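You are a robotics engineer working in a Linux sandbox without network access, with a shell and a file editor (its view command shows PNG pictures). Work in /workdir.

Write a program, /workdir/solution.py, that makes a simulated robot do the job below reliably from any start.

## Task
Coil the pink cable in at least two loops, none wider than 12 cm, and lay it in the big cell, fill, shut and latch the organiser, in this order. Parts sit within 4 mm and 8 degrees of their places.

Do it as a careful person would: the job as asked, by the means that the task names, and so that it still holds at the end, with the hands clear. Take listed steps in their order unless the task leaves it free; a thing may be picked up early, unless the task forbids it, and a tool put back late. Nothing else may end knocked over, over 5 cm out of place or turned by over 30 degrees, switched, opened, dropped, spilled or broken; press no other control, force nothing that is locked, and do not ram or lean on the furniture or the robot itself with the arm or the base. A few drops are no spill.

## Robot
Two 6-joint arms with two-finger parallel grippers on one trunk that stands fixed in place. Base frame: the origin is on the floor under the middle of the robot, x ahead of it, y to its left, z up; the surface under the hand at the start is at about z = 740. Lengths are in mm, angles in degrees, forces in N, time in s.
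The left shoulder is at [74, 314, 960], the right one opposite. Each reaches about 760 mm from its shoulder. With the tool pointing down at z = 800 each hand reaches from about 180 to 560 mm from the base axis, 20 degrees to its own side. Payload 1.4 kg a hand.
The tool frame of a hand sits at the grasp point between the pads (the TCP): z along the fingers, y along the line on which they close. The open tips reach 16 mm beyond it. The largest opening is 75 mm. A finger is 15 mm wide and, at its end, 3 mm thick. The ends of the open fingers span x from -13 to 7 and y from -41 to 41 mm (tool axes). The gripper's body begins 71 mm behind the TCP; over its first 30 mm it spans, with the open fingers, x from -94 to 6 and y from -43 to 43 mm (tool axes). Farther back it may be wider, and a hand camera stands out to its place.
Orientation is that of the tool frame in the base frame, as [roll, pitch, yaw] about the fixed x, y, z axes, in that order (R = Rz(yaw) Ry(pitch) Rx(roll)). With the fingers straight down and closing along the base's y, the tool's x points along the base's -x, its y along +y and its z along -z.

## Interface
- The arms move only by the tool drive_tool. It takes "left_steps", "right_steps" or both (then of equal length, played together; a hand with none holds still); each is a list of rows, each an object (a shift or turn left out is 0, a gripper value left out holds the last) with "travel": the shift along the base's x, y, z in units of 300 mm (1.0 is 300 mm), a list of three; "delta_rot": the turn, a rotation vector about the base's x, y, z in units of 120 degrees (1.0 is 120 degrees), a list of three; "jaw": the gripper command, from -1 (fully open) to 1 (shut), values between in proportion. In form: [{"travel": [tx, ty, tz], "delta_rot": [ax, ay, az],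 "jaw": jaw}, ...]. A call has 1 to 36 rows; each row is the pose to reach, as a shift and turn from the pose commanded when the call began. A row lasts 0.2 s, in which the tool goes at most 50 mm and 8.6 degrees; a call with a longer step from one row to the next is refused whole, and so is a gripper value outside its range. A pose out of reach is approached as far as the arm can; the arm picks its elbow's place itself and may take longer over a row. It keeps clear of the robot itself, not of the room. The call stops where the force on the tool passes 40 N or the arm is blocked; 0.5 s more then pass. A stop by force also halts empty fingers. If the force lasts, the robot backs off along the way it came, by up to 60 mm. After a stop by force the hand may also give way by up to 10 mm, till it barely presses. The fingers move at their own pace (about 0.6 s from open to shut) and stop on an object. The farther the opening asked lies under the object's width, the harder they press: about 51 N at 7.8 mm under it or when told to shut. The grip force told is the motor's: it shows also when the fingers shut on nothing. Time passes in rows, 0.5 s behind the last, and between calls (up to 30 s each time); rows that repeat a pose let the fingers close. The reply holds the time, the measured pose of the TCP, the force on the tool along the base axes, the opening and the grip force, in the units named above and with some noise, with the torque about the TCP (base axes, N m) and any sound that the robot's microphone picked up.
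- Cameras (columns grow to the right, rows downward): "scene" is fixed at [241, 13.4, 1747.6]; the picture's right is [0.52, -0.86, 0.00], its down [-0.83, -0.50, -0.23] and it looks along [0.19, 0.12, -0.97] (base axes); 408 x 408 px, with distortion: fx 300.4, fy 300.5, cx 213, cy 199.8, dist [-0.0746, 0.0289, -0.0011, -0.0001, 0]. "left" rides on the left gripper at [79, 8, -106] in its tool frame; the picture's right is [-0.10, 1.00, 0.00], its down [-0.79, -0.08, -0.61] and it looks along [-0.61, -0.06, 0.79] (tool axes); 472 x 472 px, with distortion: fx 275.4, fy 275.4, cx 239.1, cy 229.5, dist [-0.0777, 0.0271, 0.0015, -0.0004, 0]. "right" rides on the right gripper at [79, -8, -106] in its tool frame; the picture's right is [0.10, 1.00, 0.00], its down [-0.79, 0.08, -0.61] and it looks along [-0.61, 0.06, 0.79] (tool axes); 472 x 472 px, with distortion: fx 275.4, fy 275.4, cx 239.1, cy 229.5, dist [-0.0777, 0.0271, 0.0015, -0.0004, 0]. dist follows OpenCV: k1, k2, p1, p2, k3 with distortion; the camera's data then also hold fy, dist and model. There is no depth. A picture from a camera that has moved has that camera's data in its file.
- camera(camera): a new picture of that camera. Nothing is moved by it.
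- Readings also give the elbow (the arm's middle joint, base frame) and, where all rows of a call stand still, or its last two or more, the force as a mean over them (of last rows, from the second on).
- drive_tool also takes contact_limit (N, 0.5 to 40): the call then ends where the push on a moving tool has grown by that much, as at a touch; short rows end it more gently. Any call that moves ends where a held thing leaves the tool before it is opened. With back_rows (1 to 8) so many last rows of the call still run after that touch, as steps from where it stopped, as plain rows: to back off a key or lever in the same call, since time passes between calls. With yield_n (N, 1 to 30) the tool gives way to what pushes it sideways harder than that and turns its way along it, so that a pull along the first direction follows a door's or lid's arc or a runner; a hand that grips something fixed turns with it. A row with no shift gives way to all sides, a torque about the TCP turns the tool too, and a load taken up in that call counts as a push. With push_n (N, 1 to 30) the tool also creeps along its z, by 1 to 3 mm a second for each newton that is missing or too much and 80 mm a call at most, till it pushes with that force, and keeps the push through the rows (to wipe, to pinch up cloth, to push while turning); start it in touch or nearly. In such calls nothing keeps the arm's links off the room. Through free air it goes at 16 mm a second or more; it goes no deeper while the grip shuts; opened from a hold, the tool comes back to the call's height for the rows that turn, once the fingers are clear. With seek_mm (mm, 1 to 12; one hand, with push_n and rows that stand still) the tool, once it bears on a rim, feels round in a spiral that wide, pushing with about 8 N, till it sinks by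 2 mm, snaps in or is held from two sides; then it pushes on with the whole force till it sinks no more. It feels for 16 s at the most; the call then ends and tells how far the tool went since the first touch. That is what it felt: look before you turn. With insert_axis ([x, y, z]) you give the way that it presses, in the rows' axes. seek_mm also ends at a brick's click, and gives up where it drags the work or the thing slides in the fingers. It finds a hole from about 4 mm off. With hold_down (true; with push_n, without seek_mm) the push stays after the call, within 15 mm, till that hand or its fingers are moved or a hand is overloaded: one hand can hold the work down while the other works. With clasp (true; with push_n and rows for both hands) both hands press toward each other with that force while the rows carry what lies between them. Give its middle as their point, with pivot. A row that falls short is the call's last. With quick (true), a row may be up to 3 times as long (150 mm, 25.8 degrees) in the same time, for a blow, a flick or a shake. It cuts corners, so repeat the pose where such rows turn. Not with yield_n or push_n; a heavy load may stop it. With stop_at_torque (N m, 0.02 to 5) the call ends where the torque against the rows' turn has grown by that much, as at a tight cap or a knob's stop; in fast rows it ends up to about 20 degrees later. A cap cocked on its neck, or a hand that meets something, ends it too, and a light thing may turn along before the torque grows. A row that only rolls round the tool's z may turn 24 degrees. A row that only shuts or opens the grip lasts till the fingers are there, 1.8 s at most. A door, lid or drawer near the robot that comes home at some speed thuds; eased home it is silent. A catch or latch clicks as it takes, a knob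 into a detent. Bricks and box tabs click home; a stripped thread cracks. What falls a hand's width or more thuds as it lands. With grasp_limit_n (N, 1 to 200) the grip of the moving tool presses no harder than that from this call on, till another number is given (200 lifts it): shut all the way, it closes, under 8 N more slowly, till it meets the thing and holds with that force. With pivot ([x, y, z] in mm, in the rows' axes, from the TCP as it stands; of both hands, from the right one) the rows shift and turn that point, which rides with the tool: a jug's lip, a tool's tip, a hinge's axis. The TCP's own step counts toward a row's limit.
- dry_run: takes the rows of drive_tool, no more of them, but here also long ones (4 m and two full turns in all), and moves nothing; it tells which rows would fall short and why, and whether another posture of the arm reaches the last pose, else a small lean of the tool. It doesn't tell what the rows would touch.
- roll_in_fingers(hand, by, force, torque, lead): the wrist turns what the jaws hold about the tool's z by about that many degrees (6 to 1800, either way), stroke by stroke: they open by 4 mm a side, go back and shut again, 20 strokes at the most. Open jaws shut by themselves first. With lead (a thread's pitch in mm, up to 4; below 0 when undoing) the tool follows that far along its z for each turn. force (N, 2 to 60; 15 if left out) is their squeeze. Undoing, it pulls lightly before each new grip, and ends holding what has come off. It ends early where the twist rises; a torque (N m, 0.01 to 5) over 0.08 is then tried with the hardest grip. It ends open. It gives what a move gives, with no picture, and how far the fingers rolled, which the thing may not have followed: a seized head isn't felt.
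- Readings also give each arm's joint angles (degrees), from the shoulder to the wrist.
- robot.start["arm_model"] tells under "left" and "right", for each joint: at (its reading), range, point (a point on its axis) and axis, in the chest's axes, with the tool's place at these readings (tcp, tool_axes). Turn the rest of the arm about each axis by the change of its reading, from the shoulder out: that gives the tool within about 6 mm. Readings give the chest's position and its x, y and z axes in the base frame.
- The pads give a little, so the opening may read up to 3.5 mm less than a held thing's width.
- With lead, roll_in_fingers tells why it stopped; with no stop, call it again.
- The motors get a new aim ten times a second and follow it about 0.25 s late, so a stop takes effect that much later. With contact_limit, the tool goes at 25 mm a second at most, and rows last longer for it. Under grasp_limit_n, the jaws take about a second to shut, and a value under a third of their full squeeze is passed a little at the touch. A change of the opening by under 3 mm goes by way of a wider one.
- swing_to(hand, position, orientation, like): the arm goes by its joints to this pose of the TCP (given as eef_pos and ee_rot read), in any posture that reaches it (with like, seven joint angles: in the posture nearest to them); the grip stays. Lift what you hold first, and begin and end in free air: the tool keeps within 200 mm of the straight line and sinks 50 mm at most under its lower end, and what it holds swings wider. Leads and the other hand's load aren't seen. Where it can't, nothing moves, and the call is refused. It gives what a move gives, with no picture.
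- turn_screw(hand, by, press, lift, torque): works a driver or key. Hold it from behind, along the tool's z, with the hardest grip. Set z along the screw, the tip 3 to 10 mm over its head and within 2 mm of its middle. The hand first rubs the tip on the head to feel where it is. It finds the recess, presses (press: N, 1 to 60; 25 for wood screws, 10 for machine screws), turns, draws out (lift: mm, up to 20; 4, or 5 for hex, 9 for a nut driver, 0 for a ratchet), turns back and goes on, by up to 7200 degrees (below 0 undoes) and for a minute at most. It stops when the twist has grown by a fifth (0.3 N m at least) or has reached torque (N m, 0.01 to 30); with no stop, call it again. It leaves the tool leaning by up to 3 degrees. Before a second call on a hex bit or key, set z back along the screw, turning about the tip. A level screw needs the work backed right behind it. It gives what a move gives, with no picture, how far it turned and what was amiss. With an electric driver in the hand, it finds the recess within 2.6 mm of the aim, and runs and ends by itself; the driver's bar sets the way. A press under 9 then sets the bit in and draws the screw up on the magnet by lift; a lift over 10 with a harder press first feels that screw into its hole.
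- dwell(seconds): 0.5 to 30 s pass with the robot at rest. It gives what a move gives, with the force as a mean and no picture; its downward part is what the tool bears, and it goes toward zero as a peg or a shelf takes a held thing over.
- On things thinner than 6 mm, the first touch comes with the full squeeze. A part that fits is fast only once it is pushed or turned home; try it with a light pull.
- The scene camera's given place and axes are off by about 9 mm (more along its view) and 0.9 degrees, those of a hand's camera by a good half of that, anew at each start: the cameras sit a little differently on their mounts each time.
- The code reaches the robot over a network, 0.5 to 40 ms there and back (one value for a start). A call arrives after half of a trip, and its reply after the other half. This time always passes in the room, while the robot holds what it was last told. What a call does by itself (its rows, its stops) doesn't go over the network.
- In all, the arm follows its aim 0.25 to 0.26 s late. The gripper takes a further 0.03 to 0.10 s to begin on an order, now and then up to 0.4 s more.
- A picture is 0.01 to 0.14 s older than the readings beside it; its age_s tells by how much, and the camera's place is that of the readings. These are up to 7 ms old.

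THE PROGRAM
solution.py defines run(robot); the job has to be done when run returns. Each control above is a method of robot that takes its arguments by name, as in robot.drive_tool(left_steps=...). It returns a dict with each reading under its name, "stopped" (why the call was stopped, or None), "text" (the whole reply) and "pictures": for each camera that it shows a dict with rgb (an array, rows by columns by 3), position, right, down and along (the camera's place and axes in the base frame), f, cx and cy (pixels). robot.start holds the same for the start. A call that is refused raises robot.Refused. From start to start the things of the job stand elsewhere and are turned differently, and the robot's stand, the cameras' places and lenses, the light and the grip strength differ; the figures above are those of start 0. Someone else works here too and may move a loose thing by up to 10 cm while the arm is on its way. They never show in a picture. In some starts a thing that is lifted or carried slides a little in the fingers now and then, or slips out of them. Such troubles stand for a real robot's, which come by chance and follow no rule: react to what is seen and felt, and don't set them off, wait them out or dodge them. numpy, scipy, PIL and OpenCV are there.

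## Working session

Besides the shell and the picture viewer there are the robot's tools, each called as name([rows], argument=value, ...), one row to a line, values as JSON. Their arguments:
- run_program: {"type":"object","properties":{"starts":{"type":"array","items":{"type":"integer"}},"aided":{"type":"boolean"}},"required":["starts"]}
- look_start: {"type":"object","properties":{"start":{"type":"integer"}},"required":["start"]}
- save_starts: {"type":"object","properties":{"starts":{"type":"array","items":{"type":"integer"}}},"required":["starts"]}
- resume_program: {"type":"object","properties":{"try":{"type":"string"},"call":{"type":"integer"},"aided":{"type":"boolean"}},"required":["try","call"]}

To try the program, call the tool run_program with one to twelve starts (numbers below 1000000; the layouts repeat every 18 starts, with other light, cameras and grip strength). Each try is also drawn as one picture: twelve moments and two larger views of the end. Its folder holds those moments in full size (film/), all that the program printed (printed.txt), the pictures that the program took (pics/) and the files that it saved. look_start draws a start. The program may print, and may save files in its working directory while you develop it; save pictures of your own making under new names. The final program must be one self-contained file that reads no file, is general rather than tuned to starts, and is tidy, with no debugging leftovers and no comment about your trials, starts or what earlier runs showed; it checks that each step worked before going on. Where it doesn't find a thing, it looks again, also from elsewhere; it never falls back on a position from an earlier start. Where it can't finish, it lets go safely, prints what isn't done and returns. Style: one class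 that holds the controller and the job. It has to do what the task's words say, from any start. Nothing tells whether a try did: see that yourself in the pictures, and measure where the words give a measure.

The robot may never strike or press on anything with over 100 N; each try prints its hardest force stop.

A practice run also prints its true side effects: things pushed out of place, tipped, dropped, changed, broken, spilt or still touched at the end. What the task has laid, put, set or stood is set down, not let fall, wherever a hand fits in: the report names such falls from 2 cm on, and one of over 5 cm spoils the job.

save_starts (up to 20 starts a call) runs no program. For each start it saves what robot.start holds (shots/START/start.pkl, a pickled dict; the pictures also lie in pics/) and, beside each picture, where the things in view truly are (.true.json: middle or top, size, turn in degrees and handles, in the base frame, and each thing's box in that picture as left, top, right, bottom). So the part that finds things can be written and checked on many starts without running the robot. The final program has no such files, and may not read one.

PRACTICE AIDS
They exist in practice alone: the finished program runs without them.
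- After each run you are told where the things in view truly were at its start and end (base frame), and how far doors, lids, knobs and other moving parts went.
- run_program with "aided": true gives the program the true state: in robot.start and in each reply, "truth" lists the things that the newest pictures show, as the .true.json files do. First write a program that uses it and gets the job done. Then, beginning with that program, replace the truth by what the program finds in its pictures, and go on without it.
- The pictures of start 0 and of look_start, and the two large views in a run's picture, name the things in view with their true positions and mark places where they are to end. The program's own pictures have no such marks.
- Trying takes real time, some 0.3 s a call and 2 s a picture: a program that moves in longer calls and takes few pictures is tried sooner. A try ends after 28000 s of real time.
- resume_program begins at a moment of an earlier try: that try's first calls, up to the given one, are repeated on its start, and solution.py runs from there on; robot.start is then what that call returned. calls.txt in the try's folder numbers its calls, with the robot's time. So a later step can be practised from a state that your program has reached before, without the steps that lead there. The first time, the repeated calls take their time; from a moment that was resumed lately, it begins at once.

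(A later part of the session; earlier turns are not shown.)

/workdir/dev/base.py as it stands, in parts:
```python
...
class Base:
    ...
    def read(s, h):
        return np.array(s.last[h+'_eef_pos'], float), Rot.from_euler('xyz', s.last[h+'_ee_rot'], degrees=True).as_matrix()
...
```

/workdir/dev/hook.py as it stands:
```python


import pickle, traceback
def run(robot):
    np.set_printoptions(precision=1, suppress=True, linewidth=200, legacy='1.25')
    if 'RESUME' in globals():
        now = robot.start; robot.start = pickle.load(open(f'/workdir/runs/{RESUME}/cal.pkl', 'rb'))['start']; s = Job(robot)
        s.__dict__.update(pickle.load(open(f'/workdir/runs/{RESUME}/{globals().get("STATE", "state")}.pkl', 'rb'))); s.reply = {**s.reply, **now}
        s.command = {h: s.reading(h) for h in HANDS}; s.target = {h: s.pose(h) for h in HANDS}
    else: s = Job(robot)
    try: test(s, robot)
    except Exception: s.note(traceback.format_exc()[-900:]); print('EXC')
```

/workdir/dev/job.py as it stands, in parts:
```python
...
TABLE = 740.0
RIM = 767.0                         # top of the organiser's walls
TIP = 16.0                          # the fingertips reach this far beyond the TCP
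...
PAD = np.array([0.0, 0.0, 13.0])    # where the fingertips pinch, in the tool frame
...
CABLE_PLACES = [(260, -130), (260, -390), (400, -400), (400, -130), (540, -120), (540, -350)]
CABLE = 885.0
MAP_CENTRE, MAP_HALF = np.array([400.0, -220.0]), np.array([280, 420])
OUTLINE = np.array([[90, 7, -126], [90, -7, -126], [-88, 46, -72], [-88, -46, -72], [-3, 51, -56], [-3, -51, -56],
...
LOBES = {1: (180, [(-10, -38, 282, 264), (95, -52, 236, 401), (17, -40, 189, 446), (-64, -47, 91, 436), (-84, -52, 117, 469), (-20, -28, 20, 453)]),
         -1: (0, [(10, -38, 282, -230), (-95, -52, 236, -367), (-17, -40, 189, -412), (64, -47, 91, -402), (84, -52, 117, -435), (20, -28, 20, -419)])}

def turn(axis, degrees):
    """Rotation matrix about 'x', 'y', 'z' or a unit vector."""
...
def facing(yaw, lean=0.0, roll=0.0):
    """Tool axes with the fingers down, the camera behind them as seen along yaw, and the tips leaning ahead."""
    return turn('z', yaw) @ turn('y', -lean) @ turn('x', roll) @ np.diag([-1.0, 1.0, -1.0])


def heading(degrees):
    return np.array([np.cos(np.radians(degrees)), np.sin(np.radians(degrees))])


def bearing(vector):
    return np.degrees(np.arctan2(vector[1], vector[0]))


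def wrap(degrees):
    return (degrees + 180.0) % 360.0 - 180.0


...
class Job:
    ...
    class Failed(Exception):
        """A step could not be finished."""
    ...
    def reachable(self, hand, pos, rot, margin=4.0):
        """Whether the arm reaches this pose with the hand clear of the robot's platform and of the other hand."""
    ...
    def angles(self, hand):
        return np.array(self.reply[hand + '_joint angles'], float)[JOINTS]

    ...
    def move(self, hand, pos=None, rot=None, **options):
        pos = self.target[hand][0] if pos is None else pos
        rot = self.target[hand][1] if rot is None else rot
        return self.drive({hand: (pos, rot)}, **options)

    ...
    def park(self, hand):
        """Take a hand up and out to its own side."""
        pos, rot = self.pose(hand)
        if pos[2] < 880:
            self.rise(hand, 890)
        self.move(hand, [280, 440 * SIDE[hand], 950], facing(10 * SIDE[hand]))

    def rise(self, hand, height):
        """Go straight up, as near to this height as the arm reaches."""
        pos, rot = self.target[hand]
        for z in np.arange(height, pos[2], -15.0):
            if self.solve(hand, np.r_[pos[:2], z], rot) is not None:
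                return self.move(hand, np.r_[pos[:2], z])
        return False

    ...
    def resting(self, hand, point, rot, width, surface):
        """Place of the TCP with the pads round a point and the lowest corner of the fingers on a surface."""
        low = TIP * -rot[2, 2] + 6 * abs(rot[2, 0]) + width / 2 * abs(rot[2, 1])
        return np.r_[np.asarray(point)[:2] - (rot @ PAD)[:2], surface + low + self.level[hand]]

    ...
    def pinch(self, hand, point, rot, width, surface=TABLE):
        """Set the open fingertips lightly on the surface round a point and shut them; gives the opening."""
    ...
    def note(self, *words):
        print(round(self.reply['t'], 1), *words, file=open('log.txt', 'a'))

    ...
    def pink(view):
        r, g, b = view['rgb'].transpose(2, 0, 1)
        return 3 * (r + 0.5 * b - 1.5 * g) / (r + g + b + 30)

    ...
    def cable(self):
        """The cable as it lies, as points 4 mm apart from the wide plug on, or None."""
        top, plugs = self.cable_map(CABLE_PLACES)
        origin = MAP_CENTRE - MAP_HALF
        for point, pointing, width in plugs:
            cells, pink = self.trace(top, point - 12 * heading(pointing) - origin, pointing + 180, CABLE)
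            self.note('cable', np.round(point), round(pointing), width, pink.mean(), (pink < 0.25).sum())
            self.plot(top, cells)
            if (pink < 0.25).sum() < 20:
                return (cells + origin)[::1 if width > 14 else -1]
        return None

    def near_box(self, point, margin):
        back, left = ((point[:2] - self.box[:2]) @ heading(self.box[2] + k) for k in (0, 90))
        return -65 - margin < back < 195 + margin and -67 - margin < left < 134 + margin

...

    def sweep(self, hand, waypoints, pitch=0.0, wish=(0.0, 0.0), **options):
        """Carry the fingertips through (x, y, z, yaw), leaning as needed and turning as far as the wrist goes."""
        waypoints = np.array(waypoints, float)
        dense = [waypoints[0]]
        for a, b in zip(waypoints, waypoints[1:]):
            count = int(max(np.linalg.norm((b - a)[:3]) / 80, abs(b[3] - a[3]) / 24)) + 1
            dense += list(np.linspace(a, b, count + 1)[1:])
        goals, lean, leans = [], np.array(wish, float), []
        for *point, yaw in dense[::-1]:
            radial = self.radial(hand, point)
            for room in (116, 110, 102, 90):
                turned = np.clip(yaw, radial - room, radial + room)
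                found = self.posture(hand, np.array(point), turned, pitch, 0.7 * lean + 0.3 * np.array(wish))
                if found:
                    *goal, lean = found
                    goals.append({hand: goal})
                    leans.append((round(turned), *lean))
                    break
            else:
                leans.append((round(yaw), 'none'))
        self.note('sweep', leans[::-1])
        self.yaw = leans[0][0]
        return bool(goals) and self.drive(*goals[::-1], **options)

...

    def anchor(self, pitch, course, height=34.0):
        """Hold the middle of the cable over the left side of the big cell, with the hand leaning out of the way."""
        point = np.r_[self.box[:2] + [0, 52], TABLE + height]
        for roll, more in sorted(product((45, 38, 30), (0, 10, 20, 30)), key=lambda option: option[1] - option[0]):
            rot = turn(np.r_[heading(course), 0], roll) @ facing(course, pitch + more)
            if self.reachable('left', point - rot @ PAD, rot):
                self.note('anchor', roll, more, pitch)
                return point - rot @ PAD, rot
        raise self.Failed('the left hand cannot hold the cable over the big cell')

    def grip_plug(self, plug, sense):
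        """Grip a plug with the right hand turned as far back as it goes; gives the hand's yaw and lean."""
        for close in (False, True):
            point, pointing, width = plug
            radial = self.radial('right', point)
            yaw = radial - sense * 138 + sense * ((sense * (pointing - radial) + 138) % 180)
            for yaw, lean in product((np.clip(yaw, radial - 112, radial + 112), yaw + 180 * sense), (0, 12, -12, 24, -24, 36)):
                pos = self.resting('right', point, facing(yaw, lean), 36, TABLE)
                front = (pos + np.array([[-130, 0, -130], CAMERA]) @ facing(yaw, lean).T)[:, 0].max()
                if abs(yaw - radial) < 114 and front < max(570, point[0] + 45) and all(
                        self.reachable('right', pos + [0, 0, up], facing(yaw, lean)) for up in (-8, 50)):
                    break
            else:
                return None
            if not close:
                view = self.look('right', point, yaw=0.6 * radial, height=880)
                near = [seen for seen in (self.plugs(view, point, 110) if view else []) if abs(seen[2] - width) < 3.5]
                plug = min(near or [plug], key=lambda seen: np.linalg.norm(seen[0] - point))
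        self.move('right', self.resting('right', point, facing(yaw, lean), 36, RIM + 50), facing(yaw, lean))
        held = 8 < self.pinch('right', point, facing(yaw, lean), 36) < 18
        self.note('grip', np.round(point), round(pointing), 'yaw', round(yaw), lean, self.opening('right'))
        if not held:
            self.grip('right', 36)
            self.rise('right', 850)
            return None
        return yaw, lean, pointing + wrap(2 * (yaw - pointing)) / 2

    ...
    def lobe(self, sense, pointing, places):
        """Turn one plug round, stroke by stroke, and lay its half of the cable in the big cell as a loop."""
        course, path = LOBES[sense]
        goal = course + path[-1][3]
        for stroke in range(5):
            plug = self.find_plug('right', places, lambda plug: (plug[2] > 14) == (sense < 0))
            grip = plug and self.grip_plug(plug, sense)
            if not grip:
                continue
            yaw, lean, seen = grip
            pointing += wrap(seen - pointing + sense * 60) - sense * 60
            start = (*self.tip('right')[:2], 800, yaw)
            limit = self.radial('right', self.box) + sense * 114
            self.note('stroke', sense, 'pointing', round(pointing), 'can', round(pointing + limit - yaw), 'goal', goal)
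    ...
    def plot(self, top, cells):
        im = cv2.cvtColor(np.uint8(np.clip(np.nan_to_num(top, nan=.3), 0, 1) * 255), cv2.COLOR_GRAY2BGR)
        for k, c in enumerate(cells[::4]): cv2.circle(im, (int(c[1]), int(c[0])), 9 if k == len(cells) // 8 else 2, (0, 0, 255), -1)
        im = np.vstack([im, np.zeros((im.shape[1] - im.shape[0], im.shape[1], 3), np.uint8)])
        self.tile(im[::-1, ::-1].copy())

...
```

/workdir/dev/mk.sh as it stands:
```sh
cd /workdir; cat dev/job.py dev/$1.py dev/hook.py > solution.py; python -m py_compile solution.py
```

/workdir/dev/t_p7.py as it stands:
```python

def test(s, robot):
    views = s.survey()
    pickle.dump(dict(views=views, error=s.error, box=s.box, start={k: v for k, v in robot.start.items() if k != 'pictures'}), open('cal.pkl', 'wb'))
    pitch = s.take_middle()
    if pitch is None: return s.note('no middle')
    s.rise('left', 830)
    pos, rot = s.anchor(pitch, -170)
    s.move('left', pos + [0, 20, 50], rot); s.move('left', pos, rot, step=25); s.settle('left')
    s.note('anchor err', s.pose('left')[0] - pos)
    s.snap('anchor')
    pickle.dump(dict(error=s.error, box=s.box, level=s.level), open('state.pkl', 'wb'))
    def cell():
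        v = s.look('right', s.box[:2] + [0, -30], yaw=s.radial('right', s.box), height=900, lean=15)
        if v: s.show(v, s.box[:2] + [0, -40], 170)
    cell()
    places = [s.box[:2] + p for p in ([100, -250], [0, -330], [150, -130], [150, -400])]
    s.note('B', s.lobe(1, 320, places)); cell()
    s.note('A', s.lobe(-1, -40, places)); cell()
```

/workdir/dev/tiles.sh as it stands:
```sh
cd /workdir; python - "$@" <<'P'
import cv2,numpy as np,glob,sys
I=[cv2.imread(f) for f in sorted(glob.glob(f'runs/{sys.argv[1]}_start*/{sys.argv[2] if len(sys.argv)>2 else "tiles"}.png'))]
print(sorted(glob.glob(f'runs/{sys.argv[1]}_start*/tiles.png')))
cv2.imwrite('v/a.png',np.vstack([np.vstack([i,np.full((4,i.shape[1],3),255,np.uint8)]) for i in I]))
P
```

```bash
cd /workdir; python - <<'E'
s=open('dev/job.py').read()
a=s.index("    def near_box(self"); b=s.index("    def sweep(self")
s=s[:a]+'''    def off_box(self, points):
        """How far places lie outside the open organiser, seen from above."""
        back, left = ((np.asarray(points)[..., :2] - self.box[:2]) @ heading(self.box[2] + k) for k in (0, 90))
        return np.hypot(np.maximum(np.abs(back - 68) - 138, 0), np.maximum(np.abs(left - 33.5) - 102, 0))

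    def clears_box(self, pos, rot, width):
        """Whether the fingers, open this wide, keep off the organiser."""
        edge = np.vstack([np.linspace([x0, side * (width / 2 + 3), TIP], [x1, side * 43, -71], 9)
                          for x0, x1 in ((-13, -94), (7, 7)) for side in (-1, 1)])
        points = pos + edge @ rot.T
        return np.all((self.off_box(points) > 8) | (points[:, 2] > RIM + 10))

    def strand_grip(self, hand, line, indices, leans, yaws=(-180, 180)):
        """The first of these points of the cable that a hand can pinch cleanly, with the yaw, lean and roll for it."""
        for k in indices:
            others = np.delete(line, slice(max(k - 9, 0), k + 10), 0)
            if np.linalg.norm(others - line[k], axis=1).min() < 24:
                continue
            for (lean, roll), flip in product(leans, (0, 180)):
                yaw = wrap(bearing(line[k + 3] - line[k - 3]) + flip)
                rot = facing(yaw, lean, roll)
                pos = self.resting(hand, line[k], rot, 24, TABLE)
                if yaws[0] < yaw < yaws[1] and (flip or hand == 'right') and self.clears_box(pos, rot, 24) and all(
                        self.reachable(hand, pos + [0, 0, up], rot, 6) for up in (-8, 50)):
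                    return k, yaw, lean, roll
        return None

    def take_middle(self):
        """Get the middle of the cable into the left fingers, after the right has brought it within their reach."""
        for attempt in range(5):
            line = self.cable()
            if line is None:
                continue
            middle = len(line) // 2
            outward = middle + np.array(sorted(range(-60, 61), key=lambda k: abs(k + 0.4)))
            self.park('right')
            grip = self.strand_grip('left', line, outward[:13], list(product((-12, 0), (0, -8, -16))), (-55, 55))
            if grip:
                k, *angles = grip
                self.note('middle', k - middle, line[k], np.round(angles))
                self.move('left', self.resting('left', line[k], facing(*angles), 24, RIM + 60), facing(*angles))
                self.pinch('left', line[k], facing(*angles), 24)
                return angles[1]
            grip = self.strand_grip('right', line, outward, [(0, 0), (15, 0), (-15, 0), (30, 0)])
            if grip is None:
                continue
            k, yaw, lean, _ = grip
            swing = np.clip(wrap(175 - bearing(line[middle + 3] - line[middle - 3])), -125, 60)
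            if abs(k - middle) > 20:
                swing = np.clip(swing, -45, 45)
            if abs(yaw + swing - 25) > 112 and lean == 0:
                yaw = wrap(yaw + 180)
            arm = turn('z', swing)[:2, :2] @ (line[k] - line[middle])
            spot = np.array([max(310, 290 - arm[0]), -40.0])
            while self.off_box(spot + np.array([[-50, 0], [0, 0], [50, 0], arm])).min() < 35:
                spot[1] -= 5
            spot += arm
            self.note('fetch', line[middle], k - middle, line[k], round(yaw), lean, spot, round(swing))
            self.move('right', self.resting('right', line[k], facing(yaw, lean), 24, RIM + 90), facing(yaw, lean))
            self.pinch('right', line[k], facing(yaw, lean), 24)
            self.sweep('right', [(*line[k], 800, yaw), (*(spot + [40, 30]), 900, yaw + 1.15 * swing),
                                 (*(spot + [10, 10]), 800, yaw + swing), (*spot, TABLE + 6, yaw + swing)], lean)
            self.grip('right', 24)
            self.rise('right', 850)
        return None

'''+s[b:]
a=s.index("    def anchor(self"); b=s.index("    def grip_plug(self")
s=s[:a]+'''    def anchor(self, pitch, yaw, height=34.0):
        """Hold the middle of the cable over the left side of the big cell, with the hand leaning out of the way."""
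        point = np.r_[self.box[:2] + 52 * heading(yaw + 90), TABLE + height]
        for roll, more in sorted(product((42, 34, 26), (0, -8, -16, 8)), key=lambda option: abs(option[1]) - option[0]):
            rot = turn(np.r_[heading(yaw), 0], -roll) @ facing(yaw, pitch + more)
            if self.reachable('left', point - rot @ PAD, rot):
                self.note('anchor', roll, more, pitch)
                return point - rot @ PAD, rot
        raise self.Failed('the left hand cannot hold the cable over the big cell')

'''+s[b:]
s=s.replace("""            self.note('cable', np.round(point), round(pointing), width, pink.mean(), (pink < 0.25).sum())
            self.plot(top, cells)
            if (pink < 0.25).sum() < 20:""","""            lost = np.sum((pink < 0.25) & (cells[:, 0] + origin[0] > 205))
            self.note('cable', np.round(point), round(pointing), round(width), lost)
            self.plot(top, cells)
            if lost < 15:""")
s=s.replace("""        course, path = LOBES[sense]
        goal = course + path[-1][3]""","""        course, path = LOBES[sense]
        course, path = course + SWING, np.array(path, float)
        path[:, :2] = path[:, :2] @ turn('z', SWING)[:2, :2].T
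        goal = course + path[-1][3]""")
s=s.replace("CABLE = 885.0","CABLE = 885.0\nSWING = 18.0")
s=s.replace("(10, -38, 282, -230), (-95, -52, 236, -367), (-17, -40, 189, -412), (64, -47, 91, -402), (84, -52, 117, -435), (20, -28, 20, -419)","(10, -38, 282, -250), (-95, -52, 236, -390), (-17, -40, 189, -432), (64, -47, 91, -425), (84, -52, 117, -455), (20, -28, 20, -440)")
open('dev/job.py','w').write(s)
s=open('dev/t_p7.py').read()
s=s.replace("s.anchor(pitch, -170)","s.anchor(pitch, SWING)")
open('dev/t_p7.py','w').write(s)
E
sh dev/mk.sh t_p7
```

```text
(no output)
```

run_program(starts=[4,8,17,13,2], aided=true)

```text
start 4: the program ran to its end; ended at 179 s after 139 calls; force stops 0; side effects: none; picture: runs/046_start4/film.png
truly, at the start (base frame, mm): pink cable middle [302.0, -409.0, 742.0]; big cell top [332.0, -38.0, 742.0], turned -90.0 degrees; guest cable organiser middle [330.0, -5.0, 753.0], turned -90.0 degrees; strapped white cable middle [363.0, 62.0, 752.0], turned -90.0 degrees; strapped white cable middle [431.0, 209.0, 750.0], turned 94.0 degrees; wide pink plug middle [448.0, -336.0, 744.0], turned -74.0 degrees; organiser lid middle [462.0, -4.0, 751.0], turned to 188.4 degrees (shut 0.0, open 200.0); small pink plug middle [464.0, -394.0, 743.0], turned -74.0 degrees; leaflet middle [710.0, -20.0, 873.0], turned -85.0 degrees
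truly, at the end (base frame, mm): pink cable middle [379.0, -193.0, 752.0]; big cell top [332.0, -38.0, 742.0], turned -90.0 degrees; guest cable organiser middle [330.0, -5.0, 753.0], turned -90.0 degrees; strapped white cable middle [363.0, 62.0, 752.0], turned -90.0 degrees; strapped white cable middle [431.0, 209.0, 750.0], turned 94.0 degrees; small pink plug middle [410.0, -306.0, 743.0], turned -146.0 degrees; wide pink plug middle [396.0, -354.0, 744.0], turned -172.0 degrees; organiser lid middle [462.0, -4.0, 751.0], turned to 188.4 degrees (shut 0.0, open 200.0); right organiser latch middle [536.0, -60.0, 743.0], turned to 88.0 degrees (shut 0.0, open 110.0)
truly, parts that move: organiser lid turns from 0 (shut) to 200 (open) degrees: 188.4 at the start, 188.4 to 188.4 on the way, 188.4 at the end; left organiser latch turns from 0 (shut) to 110 (open) degrees: 88 at the start, 88 to 88 on the way, 88 at the end; right organiser latch turns from 0 (shut) to 110 (open) degrees: 88 at the start, 88 to 88 on the way, 88 at the end

start 8: the program ran to its end; ended at 192 s after 139 calls; force stops 0; side effects: none; picture: runs/046_start8/film.png
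truly, at the start (base frame, mm): pink cable middle [297.0, -239.0, 742.0]; big cell top [295.0, -10.0, 742.0], turned -89.0 degrees; guest cable organiser middle [293.0, 24.0, 753.0], turned -89.0 degrees; strapped white cable middle [325.0, 91.0, 752.0], turned -89.0 degrees; strapped white cable middle [456.0, 313.0, 750.0], turned -127.0 degrees; wide pink plug middle [427.0, -209.0, 744.0], turned -94.0 degrees; small pink plug middle [423.0, -269.0, 743.0], turned -94.0 degrees; organiser lid middle [425.0, 25.0, 751.0], turned to 188.4 degrees (shut 0.0, open 200.0); leaflet middle [688.0, 48.0, 873.0], turned -91.0 degrees
truly, at the end (base frame, mm): pink cable middle [318.0, -197.0, 743.0]; big cell top [295.0, -10.0, 742.0], turned -89.0 degrees; guest cable organiser middle [293.0, 24.0, 753.0], turned -89.0 degrees; strapped white cable middle [325.0, 91.0, 752.0], turned -89.0 degrees; strapped white cable middle [456.0, 313.0, 750.0], turned -127.0 degrees; wide pink plug middle [428.0, -205.0, 744.0], turned -87.0 degrees; organiser lid middle [425.0, 25.0, 751.0], turned to 188.4 degrees (shut 0.0, open 200.0); right organiser latch middle [499.0, -30.0, 743.0], turned to 88.0 degrees (shut 0.0, open 110.0); small pink plug middle [512.0, -237.0, 743.0], turned -131.0 degrees; leaflet middle [688.0, 48.0, 873.0], turned -91.0 degrees
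truly, parts that move: organiser lid turns from 0 (shut) to 200 (open) degrees: 188.4 at the start, 188.4 to 188.4 on the way, 188.4 at the end; left organiser latch turns from 0 (shut) to 110 (open) degrees: 88 at the start, 88 to 88 on the way, 88 at the end; right organiser latch turns from 0 (shut) to 110 (open) degrees: 88 at the start, 88 to 88 on the way, 88 at the end

start 17: the program ran to its end; ended at 201 s after 135 calls; force stops 0; side effects: guest lead is still touched; picture: runs/046_start17/film.png
truly, at the start (base frame, mm): pink cable middle [342.0, -210.0, 742.0]; big cell top [306.0, 34.0, 742.0], turned -86.0 degrees; guest cable organiser middle [302.0, 67.0, 753.0], turned -86.0 degrees; strapped white cable middle [331.0, 136.0, 752.0], turned -86.0 degrees; strapped white cable middle [389.0, 298.0, 750.0], turned 56.0 degrees; organiser lid middle [434.0, 76.0, 751.0], turned to 188.4 degrees (shut 0.0, open 200.0); wide pink plug middle [501.0, -244.0, 744.0], turned -113.0 degrees; small pink plug middle [478.0, -299.0, 743.0], turned -113.0 degrees; leaflet middle [694.0, -37.0, 873.0], turned -86.0 degrees
truly, at the end (base frame, mm): pink cable middle [309.0, 38.0, 757.0]; big cell top [306.0, 34.0, 742.0], turned -86.0 degrees; guest cable organiser middle [302.0, 67.0, 753.0], turned -86.0 degrees; strapped white cable middle [331.0, 136.0, 752.0], turned -86.0 degrees; small pink plug middle [250.0, 39.0, 748.0], turned -177.0 degrees; wide pink plug middle [361.0, -10.0, 752.0], turned -176.0 degrees; organiser lid middle [434.0, 76.0, 751.0], turned to 188.4 degrees (shut 0.0, open 200.0); left organiser latch middle [504.0, 136.0, 743.0], turned to 88.2 degrees (shut 0.0, open 110.0); right organiser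 latch middle [511.0, 25.0, 743.0], turned to 88.2 degrees (shut 0.0, open 110.0); leaflet middle [694.0, -37.0, 873.0], turned -86.0 degrees
truly, parts that move: organiser lid turns from 0 (shut) to 200 (open) degrees: 188.4 at the start, 188.4 to 188.4 on the way, 188.4 at the end; left organiser latch turns from 0 (shut) to 110 (open) degrees: 88 at the start, 88 to 88.2 on the way, 88.2 at the end; right organiser latch turns from 0 (shut) to 110 (open) degrees: 88 at the start, 88 to 88.2 on the way, 88.2 at the end

start 13: the program ran to its end; ended at 155 s after 119 calls; force stops 0; side effects: none; picture: runs/046_start13/film.png
truly, at the start (base frame, mm): pink cable middle [277.0, -136.0, 742.0]; big cell top [363.0, 90.0, 742.0], turned -100.0 degrees; guest cable organiser middle [366.0, 123.0, 753.0], turned -100.0 degrees; strapped white cable middle [410.0, 183.0, 752.0], turned -100.0 degrees; strapped white cable middle [439.0, 411.0, 750.0], turned 117.0 degrees; small pink plug middle [364.0, -117.0, 743.0], turned -127.0 degrees; wide pink plug middle [401.0, -70.0, 744.0], turned -127.0 degrees; organiser lid middle [497.0, 101.0, 751.0], turned to 188.4 degrees (shut 0.0, open 200.0)
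truly, at the end (base frame, mm): pink cable middle [367.0, 12.0, 753.0]; big cell top [363.0, 90.0, 742.0], turned -100.0 degrees; guest cable organiser middle [366.0, 123.0, 753.0], turned -100.0 degrees; strapped white cable middle [410.0, 183.0, 752.0], turned -100.0 degrees; strapped white cable middle [439.0, 411.0, 750.0], turned 117.0 degrees; wide pink plug middle [408.0, -63.0, 744.0], turned -127.0 degrees; organiser lid middle [497.0, 101.0, 751.0], turned to 188.4 degrees (shut 0.0, open 200.0)
truly, parts that move: organiser lid turns from 0 (shut) to 200 (open) degrees: 188.4 at the start, 188.4 to 188.4 on the way, 188.4 at the end; right organiser latch turns from 0 (shut) to 110 (open) degrees: 88 at the start, 88 to 88.1 on the way, 88.1 at the end; left organiser latch turns from 0 (shut) to 110 (open) degrees: 88 at the start, 88 to 88 on the way, 88 at the end

start 2: the program ran to its end; ended at 66 s after 47 calls; force stops 0; side effects: none; picture: runs/046_start2/film.png
truly, at the start (base frame, mm): pink cable middle [352.0, -336.0, 742.0]; big cell top [382.0, 11.0, 742.0], turned -81.0 degrees; guest cable organiser middle [375.0, 43.0, 753.0], turned -81.0 degrees; strapped white cable middle [397.0, 115.0, 752.0], turned -81.0 degrees; strapped white cable middle [335.0, 274.0, 750.0], turned -89.0 degrees; organiser lid middle [505.0, 65.0, 751.0], turned to 188.4 degrees (shut 0.0, open 200.0); wide pink plug middle [490.0, -249.0, 744.0], turned -68.0 degrees; small pink plug middle [512.0, -305.0, 743.0], turned -68.0 degrees; leaflet middle [709.0, -5.0, 873.0], turned -105.0 degrees
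truly, at the end (base frame, mm): pink cable middle [352.0, -336.0, 742.0]; big cell top [382.0, 11.0, 742.0], turned -81.0 degrees; guest cable organiser middle [375.0, 43.0, 753.0], turned -81.0 degrees; strapped white cable middle [397.0, 115.0, 752.0], turned -81.0 degrees; small pink plug middle [512.0, -305.0, 743.0], turned -68.0 degrees; wide pink plug middle [490.0, -249.0, 744.0], turned -68.0 degrees
truly, parts that move: organiser lid turns from 0 (shut) to 200 (open) degrees: 188.4 at the start, 188.4 to 188.4 on the way, 188.4 at the end; left organiser latch turns from 0 (shut) to 110 (open) degrees: 88 at the start, 88 to 88 on the way, 88 at the end; right organiser latch turns from 0 (shut) to 110 (open) degrees: 88 at the start, 88 to 88 on the way, 88 at the end
EXC
```

```bash
cd /workdir; for d in runs/046_*; do echo "== $d"; grep -v -e pinch -e ' box' $d/log.txt | sed 's/, /,/g' | cut -c1-300; done; sh dev/tiles.sh 046; tail -8 v/oB.txt
```

```text
== runs/046_start13
59.6 cable [385. -72.] -37 17 0
61.4 fetch [ 204.6 -216.7] 6 [ 211.5 -239.7] -70 -15 [290.  -37.2] -114
68.6 sweep [(-70,0,0),(-86,0,0),(-80,0,0),(-76,0,0),(-73,0,0),(-71,0,0),(-69,0,0),(-68,0,0),(-67,0,0),(-67,0,0)]
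87.5 cable [385. -73.] -29 17 1
89.2 fetch [  36.7 -194.1] -43 [ 205.6 -221.2] 12 -15 [480.9 -46.7] 7
96.4 sweep [(12,-8,-8),(14,-8,-8),(15,-8,-8),(17,-16,-8),(18,-24,-8),(20,-32,-16),(19,-24,-16),(19,-16,-16),(19,-16,-8)]
114.2 cable [369. -77.] -33 19 7
116.0 fetch [ 330.5 -108.1] 0 [ 330.5 -108.1] -1 0 [310. -40.] 60
123.3 sweep [(-1,0,0),(22,0,0),(45,0,0),(68,0,0),(64,0,0),(59,0,0),(59,0,0)]
140.2 cable [391. -65.] -36 17 0
153.6 cable [392. -66.] -36 17 0
155.4 no middle
== runs/046_start17
64.4 cable [ 494. -253.] -22 17 0
66.1 middle -1 [ 238.6 -167.6] [ 54. -12.   0.]
74.9 anchor 42 0 -12
78.7 anchor err [ 1.3 -0.7  0.3]
93.4 grip [ 375. -209.] -90 yaw -90 0 9.9
93.4 stroke 1 pointing 270 can 527 goal 651.0
93.4 sweep [(-90,0,0),(-66,0,0),(-43,0,0),(-19,0,0),(5,0,0),(29,0,0),(52,0,0),(76,0,0),(100,0,0),(123,0,0),(147,0,0),(147,0,0)]
101.1 turned to 507
115.3 grip [ 393. -120.] 56 yaw 56 0 10.9
115.3 stroke 1 pointing 416 can 527 goal 651.0
115.3 sweep [(56,0,0),(79,0,0),(101,0,0),(124,0,0),(147,0,0),(147,0,0)]
118.8 turned to 507
134.4 grip [ 360. -118.] 80 yaw -81 0 10.9
134.4 stroke 1 pointing 459 can 707 goal 651.0
134.4 sweep [(-81,-8,-16),(-80,-8,-16),(-75,-8,-16),(-71,-8,-16),(-67,-8,-16),(-55,-8,-16),(-32,-8,-16),(-10,-8,-16),(13,-8,-16),(36,-8,-16),(59,-8,-16),(82,0,-16),(104,0,-16),(99,0,-16),(94,0,-16),(110,0,-16),(127,0,-16),(119,0,-16),(111,0,-16)]
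147.6 B True
161.6 grip [ 459. -193.] -40 yaw 127 0 14.6
161.6 stroke -1 pointing -53 can -241 goal -422.0
161.6 sweep [(127,0,0),(106,0,0),(85,0,0),(63,0,0),(42,0,0),(21,0,0),(0,0,0),(-21,0,0),(-42,0,0),(-64,0,0),(-85,0,0),(-85,0,0)]
169.3 turned to -265
184.4 grip [ 333. -119.] 159 yaw 146 0 15.3
184.4 stroke -1 pointing -214 can -421 goal -422.0
184.4 sweep [(146,0,-16),(141,0,-16),(137,0,-16),(132,0,-16),(128,0,-16),(105,0,-16),(81,0,-16),(58,0,-16),(35,0,-16),(11,0,-16),(-12,0,-16),(-33,0,-16),(-54,0,-16),(-50,0,-16),(-47,0,-16),(-62,0,-16),(-75,0,-16),(-69,0,-16),(-62,0,-16)]
197.6 A True
== runs/046_start2
64.3 cable [ 479. -258.] 22 16 0
66.1 fetch [ 246.5 -394.1] 0 [ 246.5 -394.1] 112 0 [ 310. -105.] -117
66.1  ~~~~^^^^^^^^^^
  File "solution.py",line 868,in test
    pitch = s.take_middle()
  File "solution.py",line 710,in take_middle
    self.move('right',self.resting('right',line[k],facing(yaw,lean),24,RIM + 90),facing(yaw,lean))
    ~~~~~~~~~^^^^^^^^^^^^^^^^^^^^^^^^^^^^^^^^^^^^^^^^^^^^^^^^^^^^^^^^^^^^^^^^^^^^^^^^^^^^^^^^^^^^^^^^^^^^^
  File "solution.py",line 249,in move
    return self.drive({hand: (pos,rot)},**options)
           ~~~~~~~~~~^^^^^^^^^^^^^^^^^^^^^^^^^^^^^^^
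  File "solution.py",line 220,in drive
    paths = {hand: self.path(hand,last[hand],np.array(aim[0],float),aim[1],step,angle)
                   ~~~~~~~~~^^^^^^^^^^^^^^^^^^^^^^^^^^^^^^^^^^^^^^^^^^^^^^^^^^^^^^^^^^^^^^^^
  File "solution.py",line 204,in path
    raise self.Failed(f'the {hand} hand cannot reach {np.round(pos)}')
<run_path>.Job.Failed: the right hand cannot reach [ 246. -394.  873.]

== runs/046_start4
63.0 cable [ 456. -333.] 17 16 0
64.7 fetch [ 209.1 -437.4] 16 [ 230.1 -497.8] -67 -15 [ 290.  -137.6] -111
71.5 sweep [(-67,0,0),(-89,0,0),(-110,0,0),(-117,0,0),(-101,0,0),(-89,0,0),(-81,0,0),(-80,0,0),(-80,0,0),(-81,0,0)]
90.3 cable [ 458. -328.] -17 17 0
92.0 fetch [ 193.5 -143.5] -15 [204.4 -93.4] 10 -15 [ 358.7 -156. ] -96
98.8 sweep [(10,0,0),(-12,0,0),(-34,0,0),(-56,0,0),(-78,0,0),(-89,0,0),(-89,0,0),(-86,0,0),(-86,0,0)]
117.7 cable [ 428. -357.] -67 19 0
119.4 fetch [429.3 -83.9] 19 [ 372.3 -133.7] 31 30 [ 290.  -140.4] -41
126.2 sweep [(31,-8,0),(7,-8,0),(-16,-8,0),(-13,-8,0),(-10,-40,0),(-10,-24,0)]
129.2 short: 100 ["right hand out of reach,approached as far as the arm can: row 12 (row 12: the arm would meet the robot's body; short by 17.0 mm and 9.0 degrees)","right joints allow a turn about the tool's z of: [60.0,-160.0]"]
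141.4 cable [ 423. -359.] -76 18 0
143.1 fetch [375.7 -59.9] 33 [ 273. -137.] 63 30 [ 290. -172.] -22
150.2 sweep [(63,8,0),(51,8,0),(38,8,0),(39,8,0),(41,8,0),(41,8,0)]
165.1 cable [ 413. -353.] -80 17 0
166.8 fetch [380.1 -61.7] 33 [ 273.7 -136.2] 64 30 [ 290. -159.] -27
174.2 sweep [(64,8,0),(48,8,0),(33,8,0),(35,8,0),(37,8,0),(37,16,0)]
179.1 no middle
== runs/046_start8
64.3 cable [ 419. -213.] -5 16 0
66.1 fetch [ 192.9 -245.6] 31 [ 204.1 -367.7] -59 -15 [ 290.  -209.3] -45
73.5 sweep [(-59,0,0),(-72,0,0),(-85,0,0),(-98,0,0),(-92,0,0),(-93,0,0),(-93,0,0),(-94,0,0)]
92.2 cable [ 482. -258.] -37 12 0
94.0 fetch [ 174.5 -204.5] 23 [ 201.1 -288.5] -54 -15 [ 290.  -193.2] -45
100.4 sweep [(-54,0,0),(-71,0,0),(-88,0,0),(-89,0,0),(-90,0,0),(-90,0,0),(-91,0,0)]
119.1 cable [ 419. -212.] -3 15 0
120.9 fetch [ 195.7 -221.3] 5 [ 205.7 -238.6] -58 -15 [ 290.1 -114.7] -121
127.5 sweep [(-58,0,0),(-81,0,0),(-85,0,0),(-82,0,0),(-80,0,0),(-79,0,0),(-77,0,0),(-77,0,0),(-77,0,0),(-77,0,0)]
145.9 cable [ 420. -210.] -1 15 0
147.7 fetch [ 191.1 -205.5] 11 [ 210.  -245.2] -63 -15 [ 290.  -115.3] -122
154.3 sweep [(-63,0,0),(-87,0,0),(-86,0,0),(-83,0,0),(-81,0,0),(-79,0,0),(-78,0,0),(-77,0,0),(-77,0,0),(-77,0,0)]
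177.3 cable [ 421. -209.] 2 15 0
179.1 fetch [ 193.1 -201.9] 7 [ 207.2 -226.1] -61 -15 [ 290.  -117.6] -125
186.2 sweep [(-61,0,0),(-84,0,0),(-83,0,0),(-82,0,0),(-80,0,0),(-79,0,0),(-78,0,0),(-78,0,0),(-77,0,0),(-78,0,0)]
192.1 no middle
['runs/046_start13/tiles.png', 'runs/046_start17/tiles.png', 'runs/046_start2/tiles.png', 'runs/046_start4/tiles.png', 'runs/046_start8/tiles.png']
[np.float64(9.9), np.float64(0.9), np.float64(2.3), np.float64(1.1), np.float64(0.8), np.float64(1.8), np.float64(4.8), np.float64(0.8), np.float64(1.5), np.float64(1.6)] 2.201934814453125
[55. 29.  2. -4.]
[[   6.  -58.  314.  238.]
 [  41. -119.  263.   85.]
 [  38.  -38.  213.   56.]
 [   4.  -73.  135.  120.]
 [ -12. -105.   76.   12.]
 [  -7.  -28.   23.   24.]]
```

View /workdir/v/a.png

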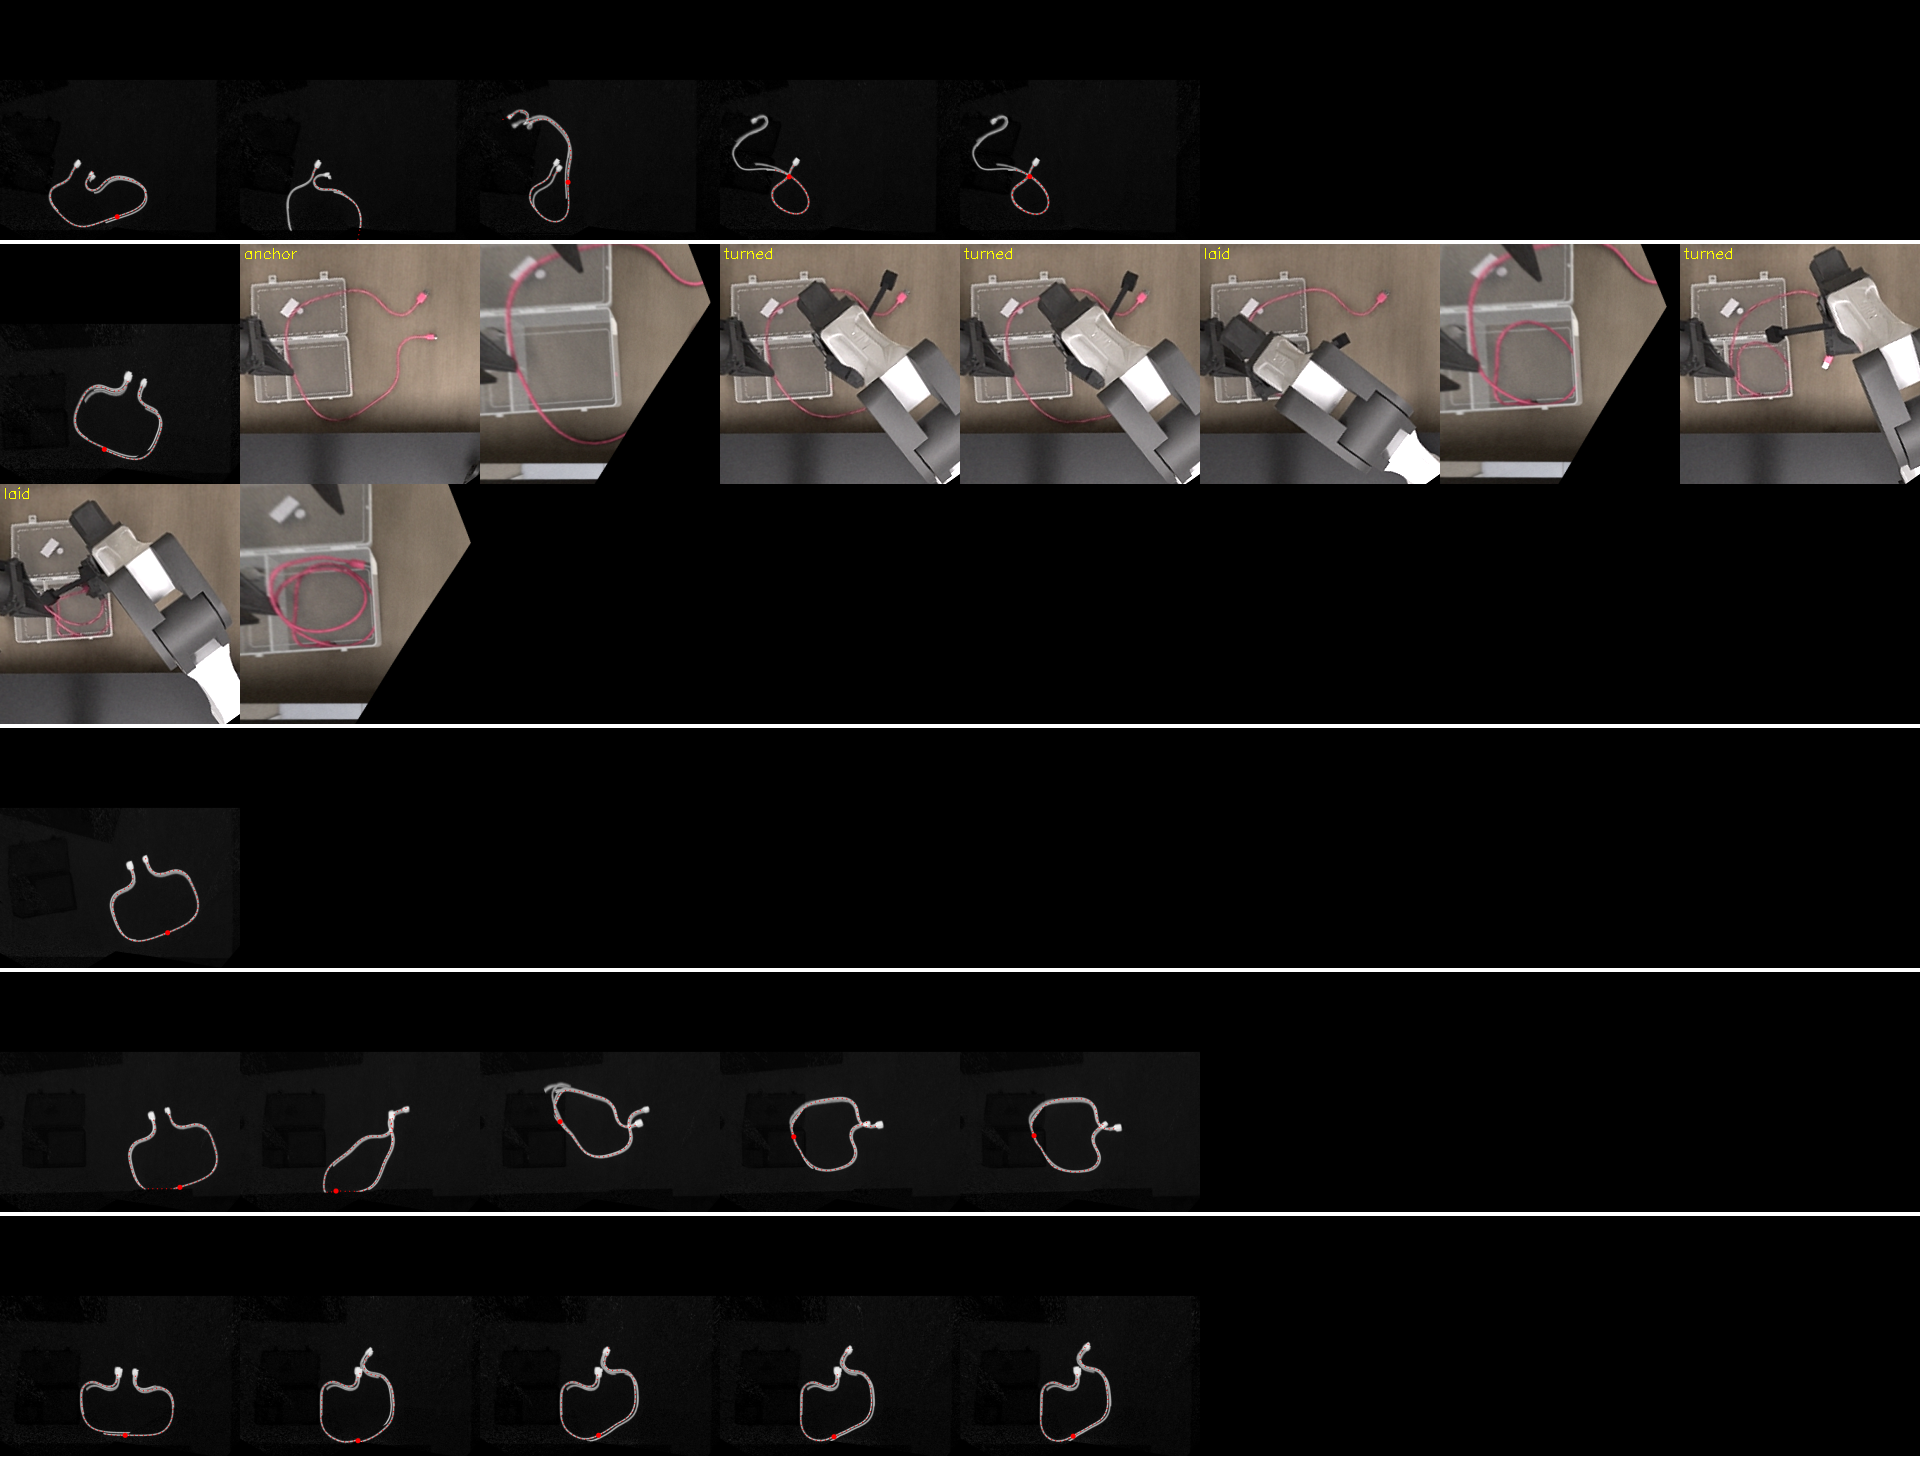

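```bash
cd /workdir
cp dev/job.py dev/job_046.py; ls runs/046_start17/pics | tail -12; python - <<'E'
import cv2,glob,numpy as np
f=sorted(glob.glob('/workdir/runs/046_start17/pics/*right.png'))
I=[cv2.resize(cv2.imread(x)[0:280,60:400],None,fx=2,fy=2,interpolation=cv2.INTER_CUBIC) for x in (f[-6],f[-1])]
cv2.imwrite('/workdir/v/a.png',np.hstack(I))
E
```

```text
127_right.json
127_right.png
139_scene.json
139_scene.png
141_right.json
141_right.png
143_right.json
143_right.png
154_scene.json
154_scene.png
158_right.json
158_right.png
```

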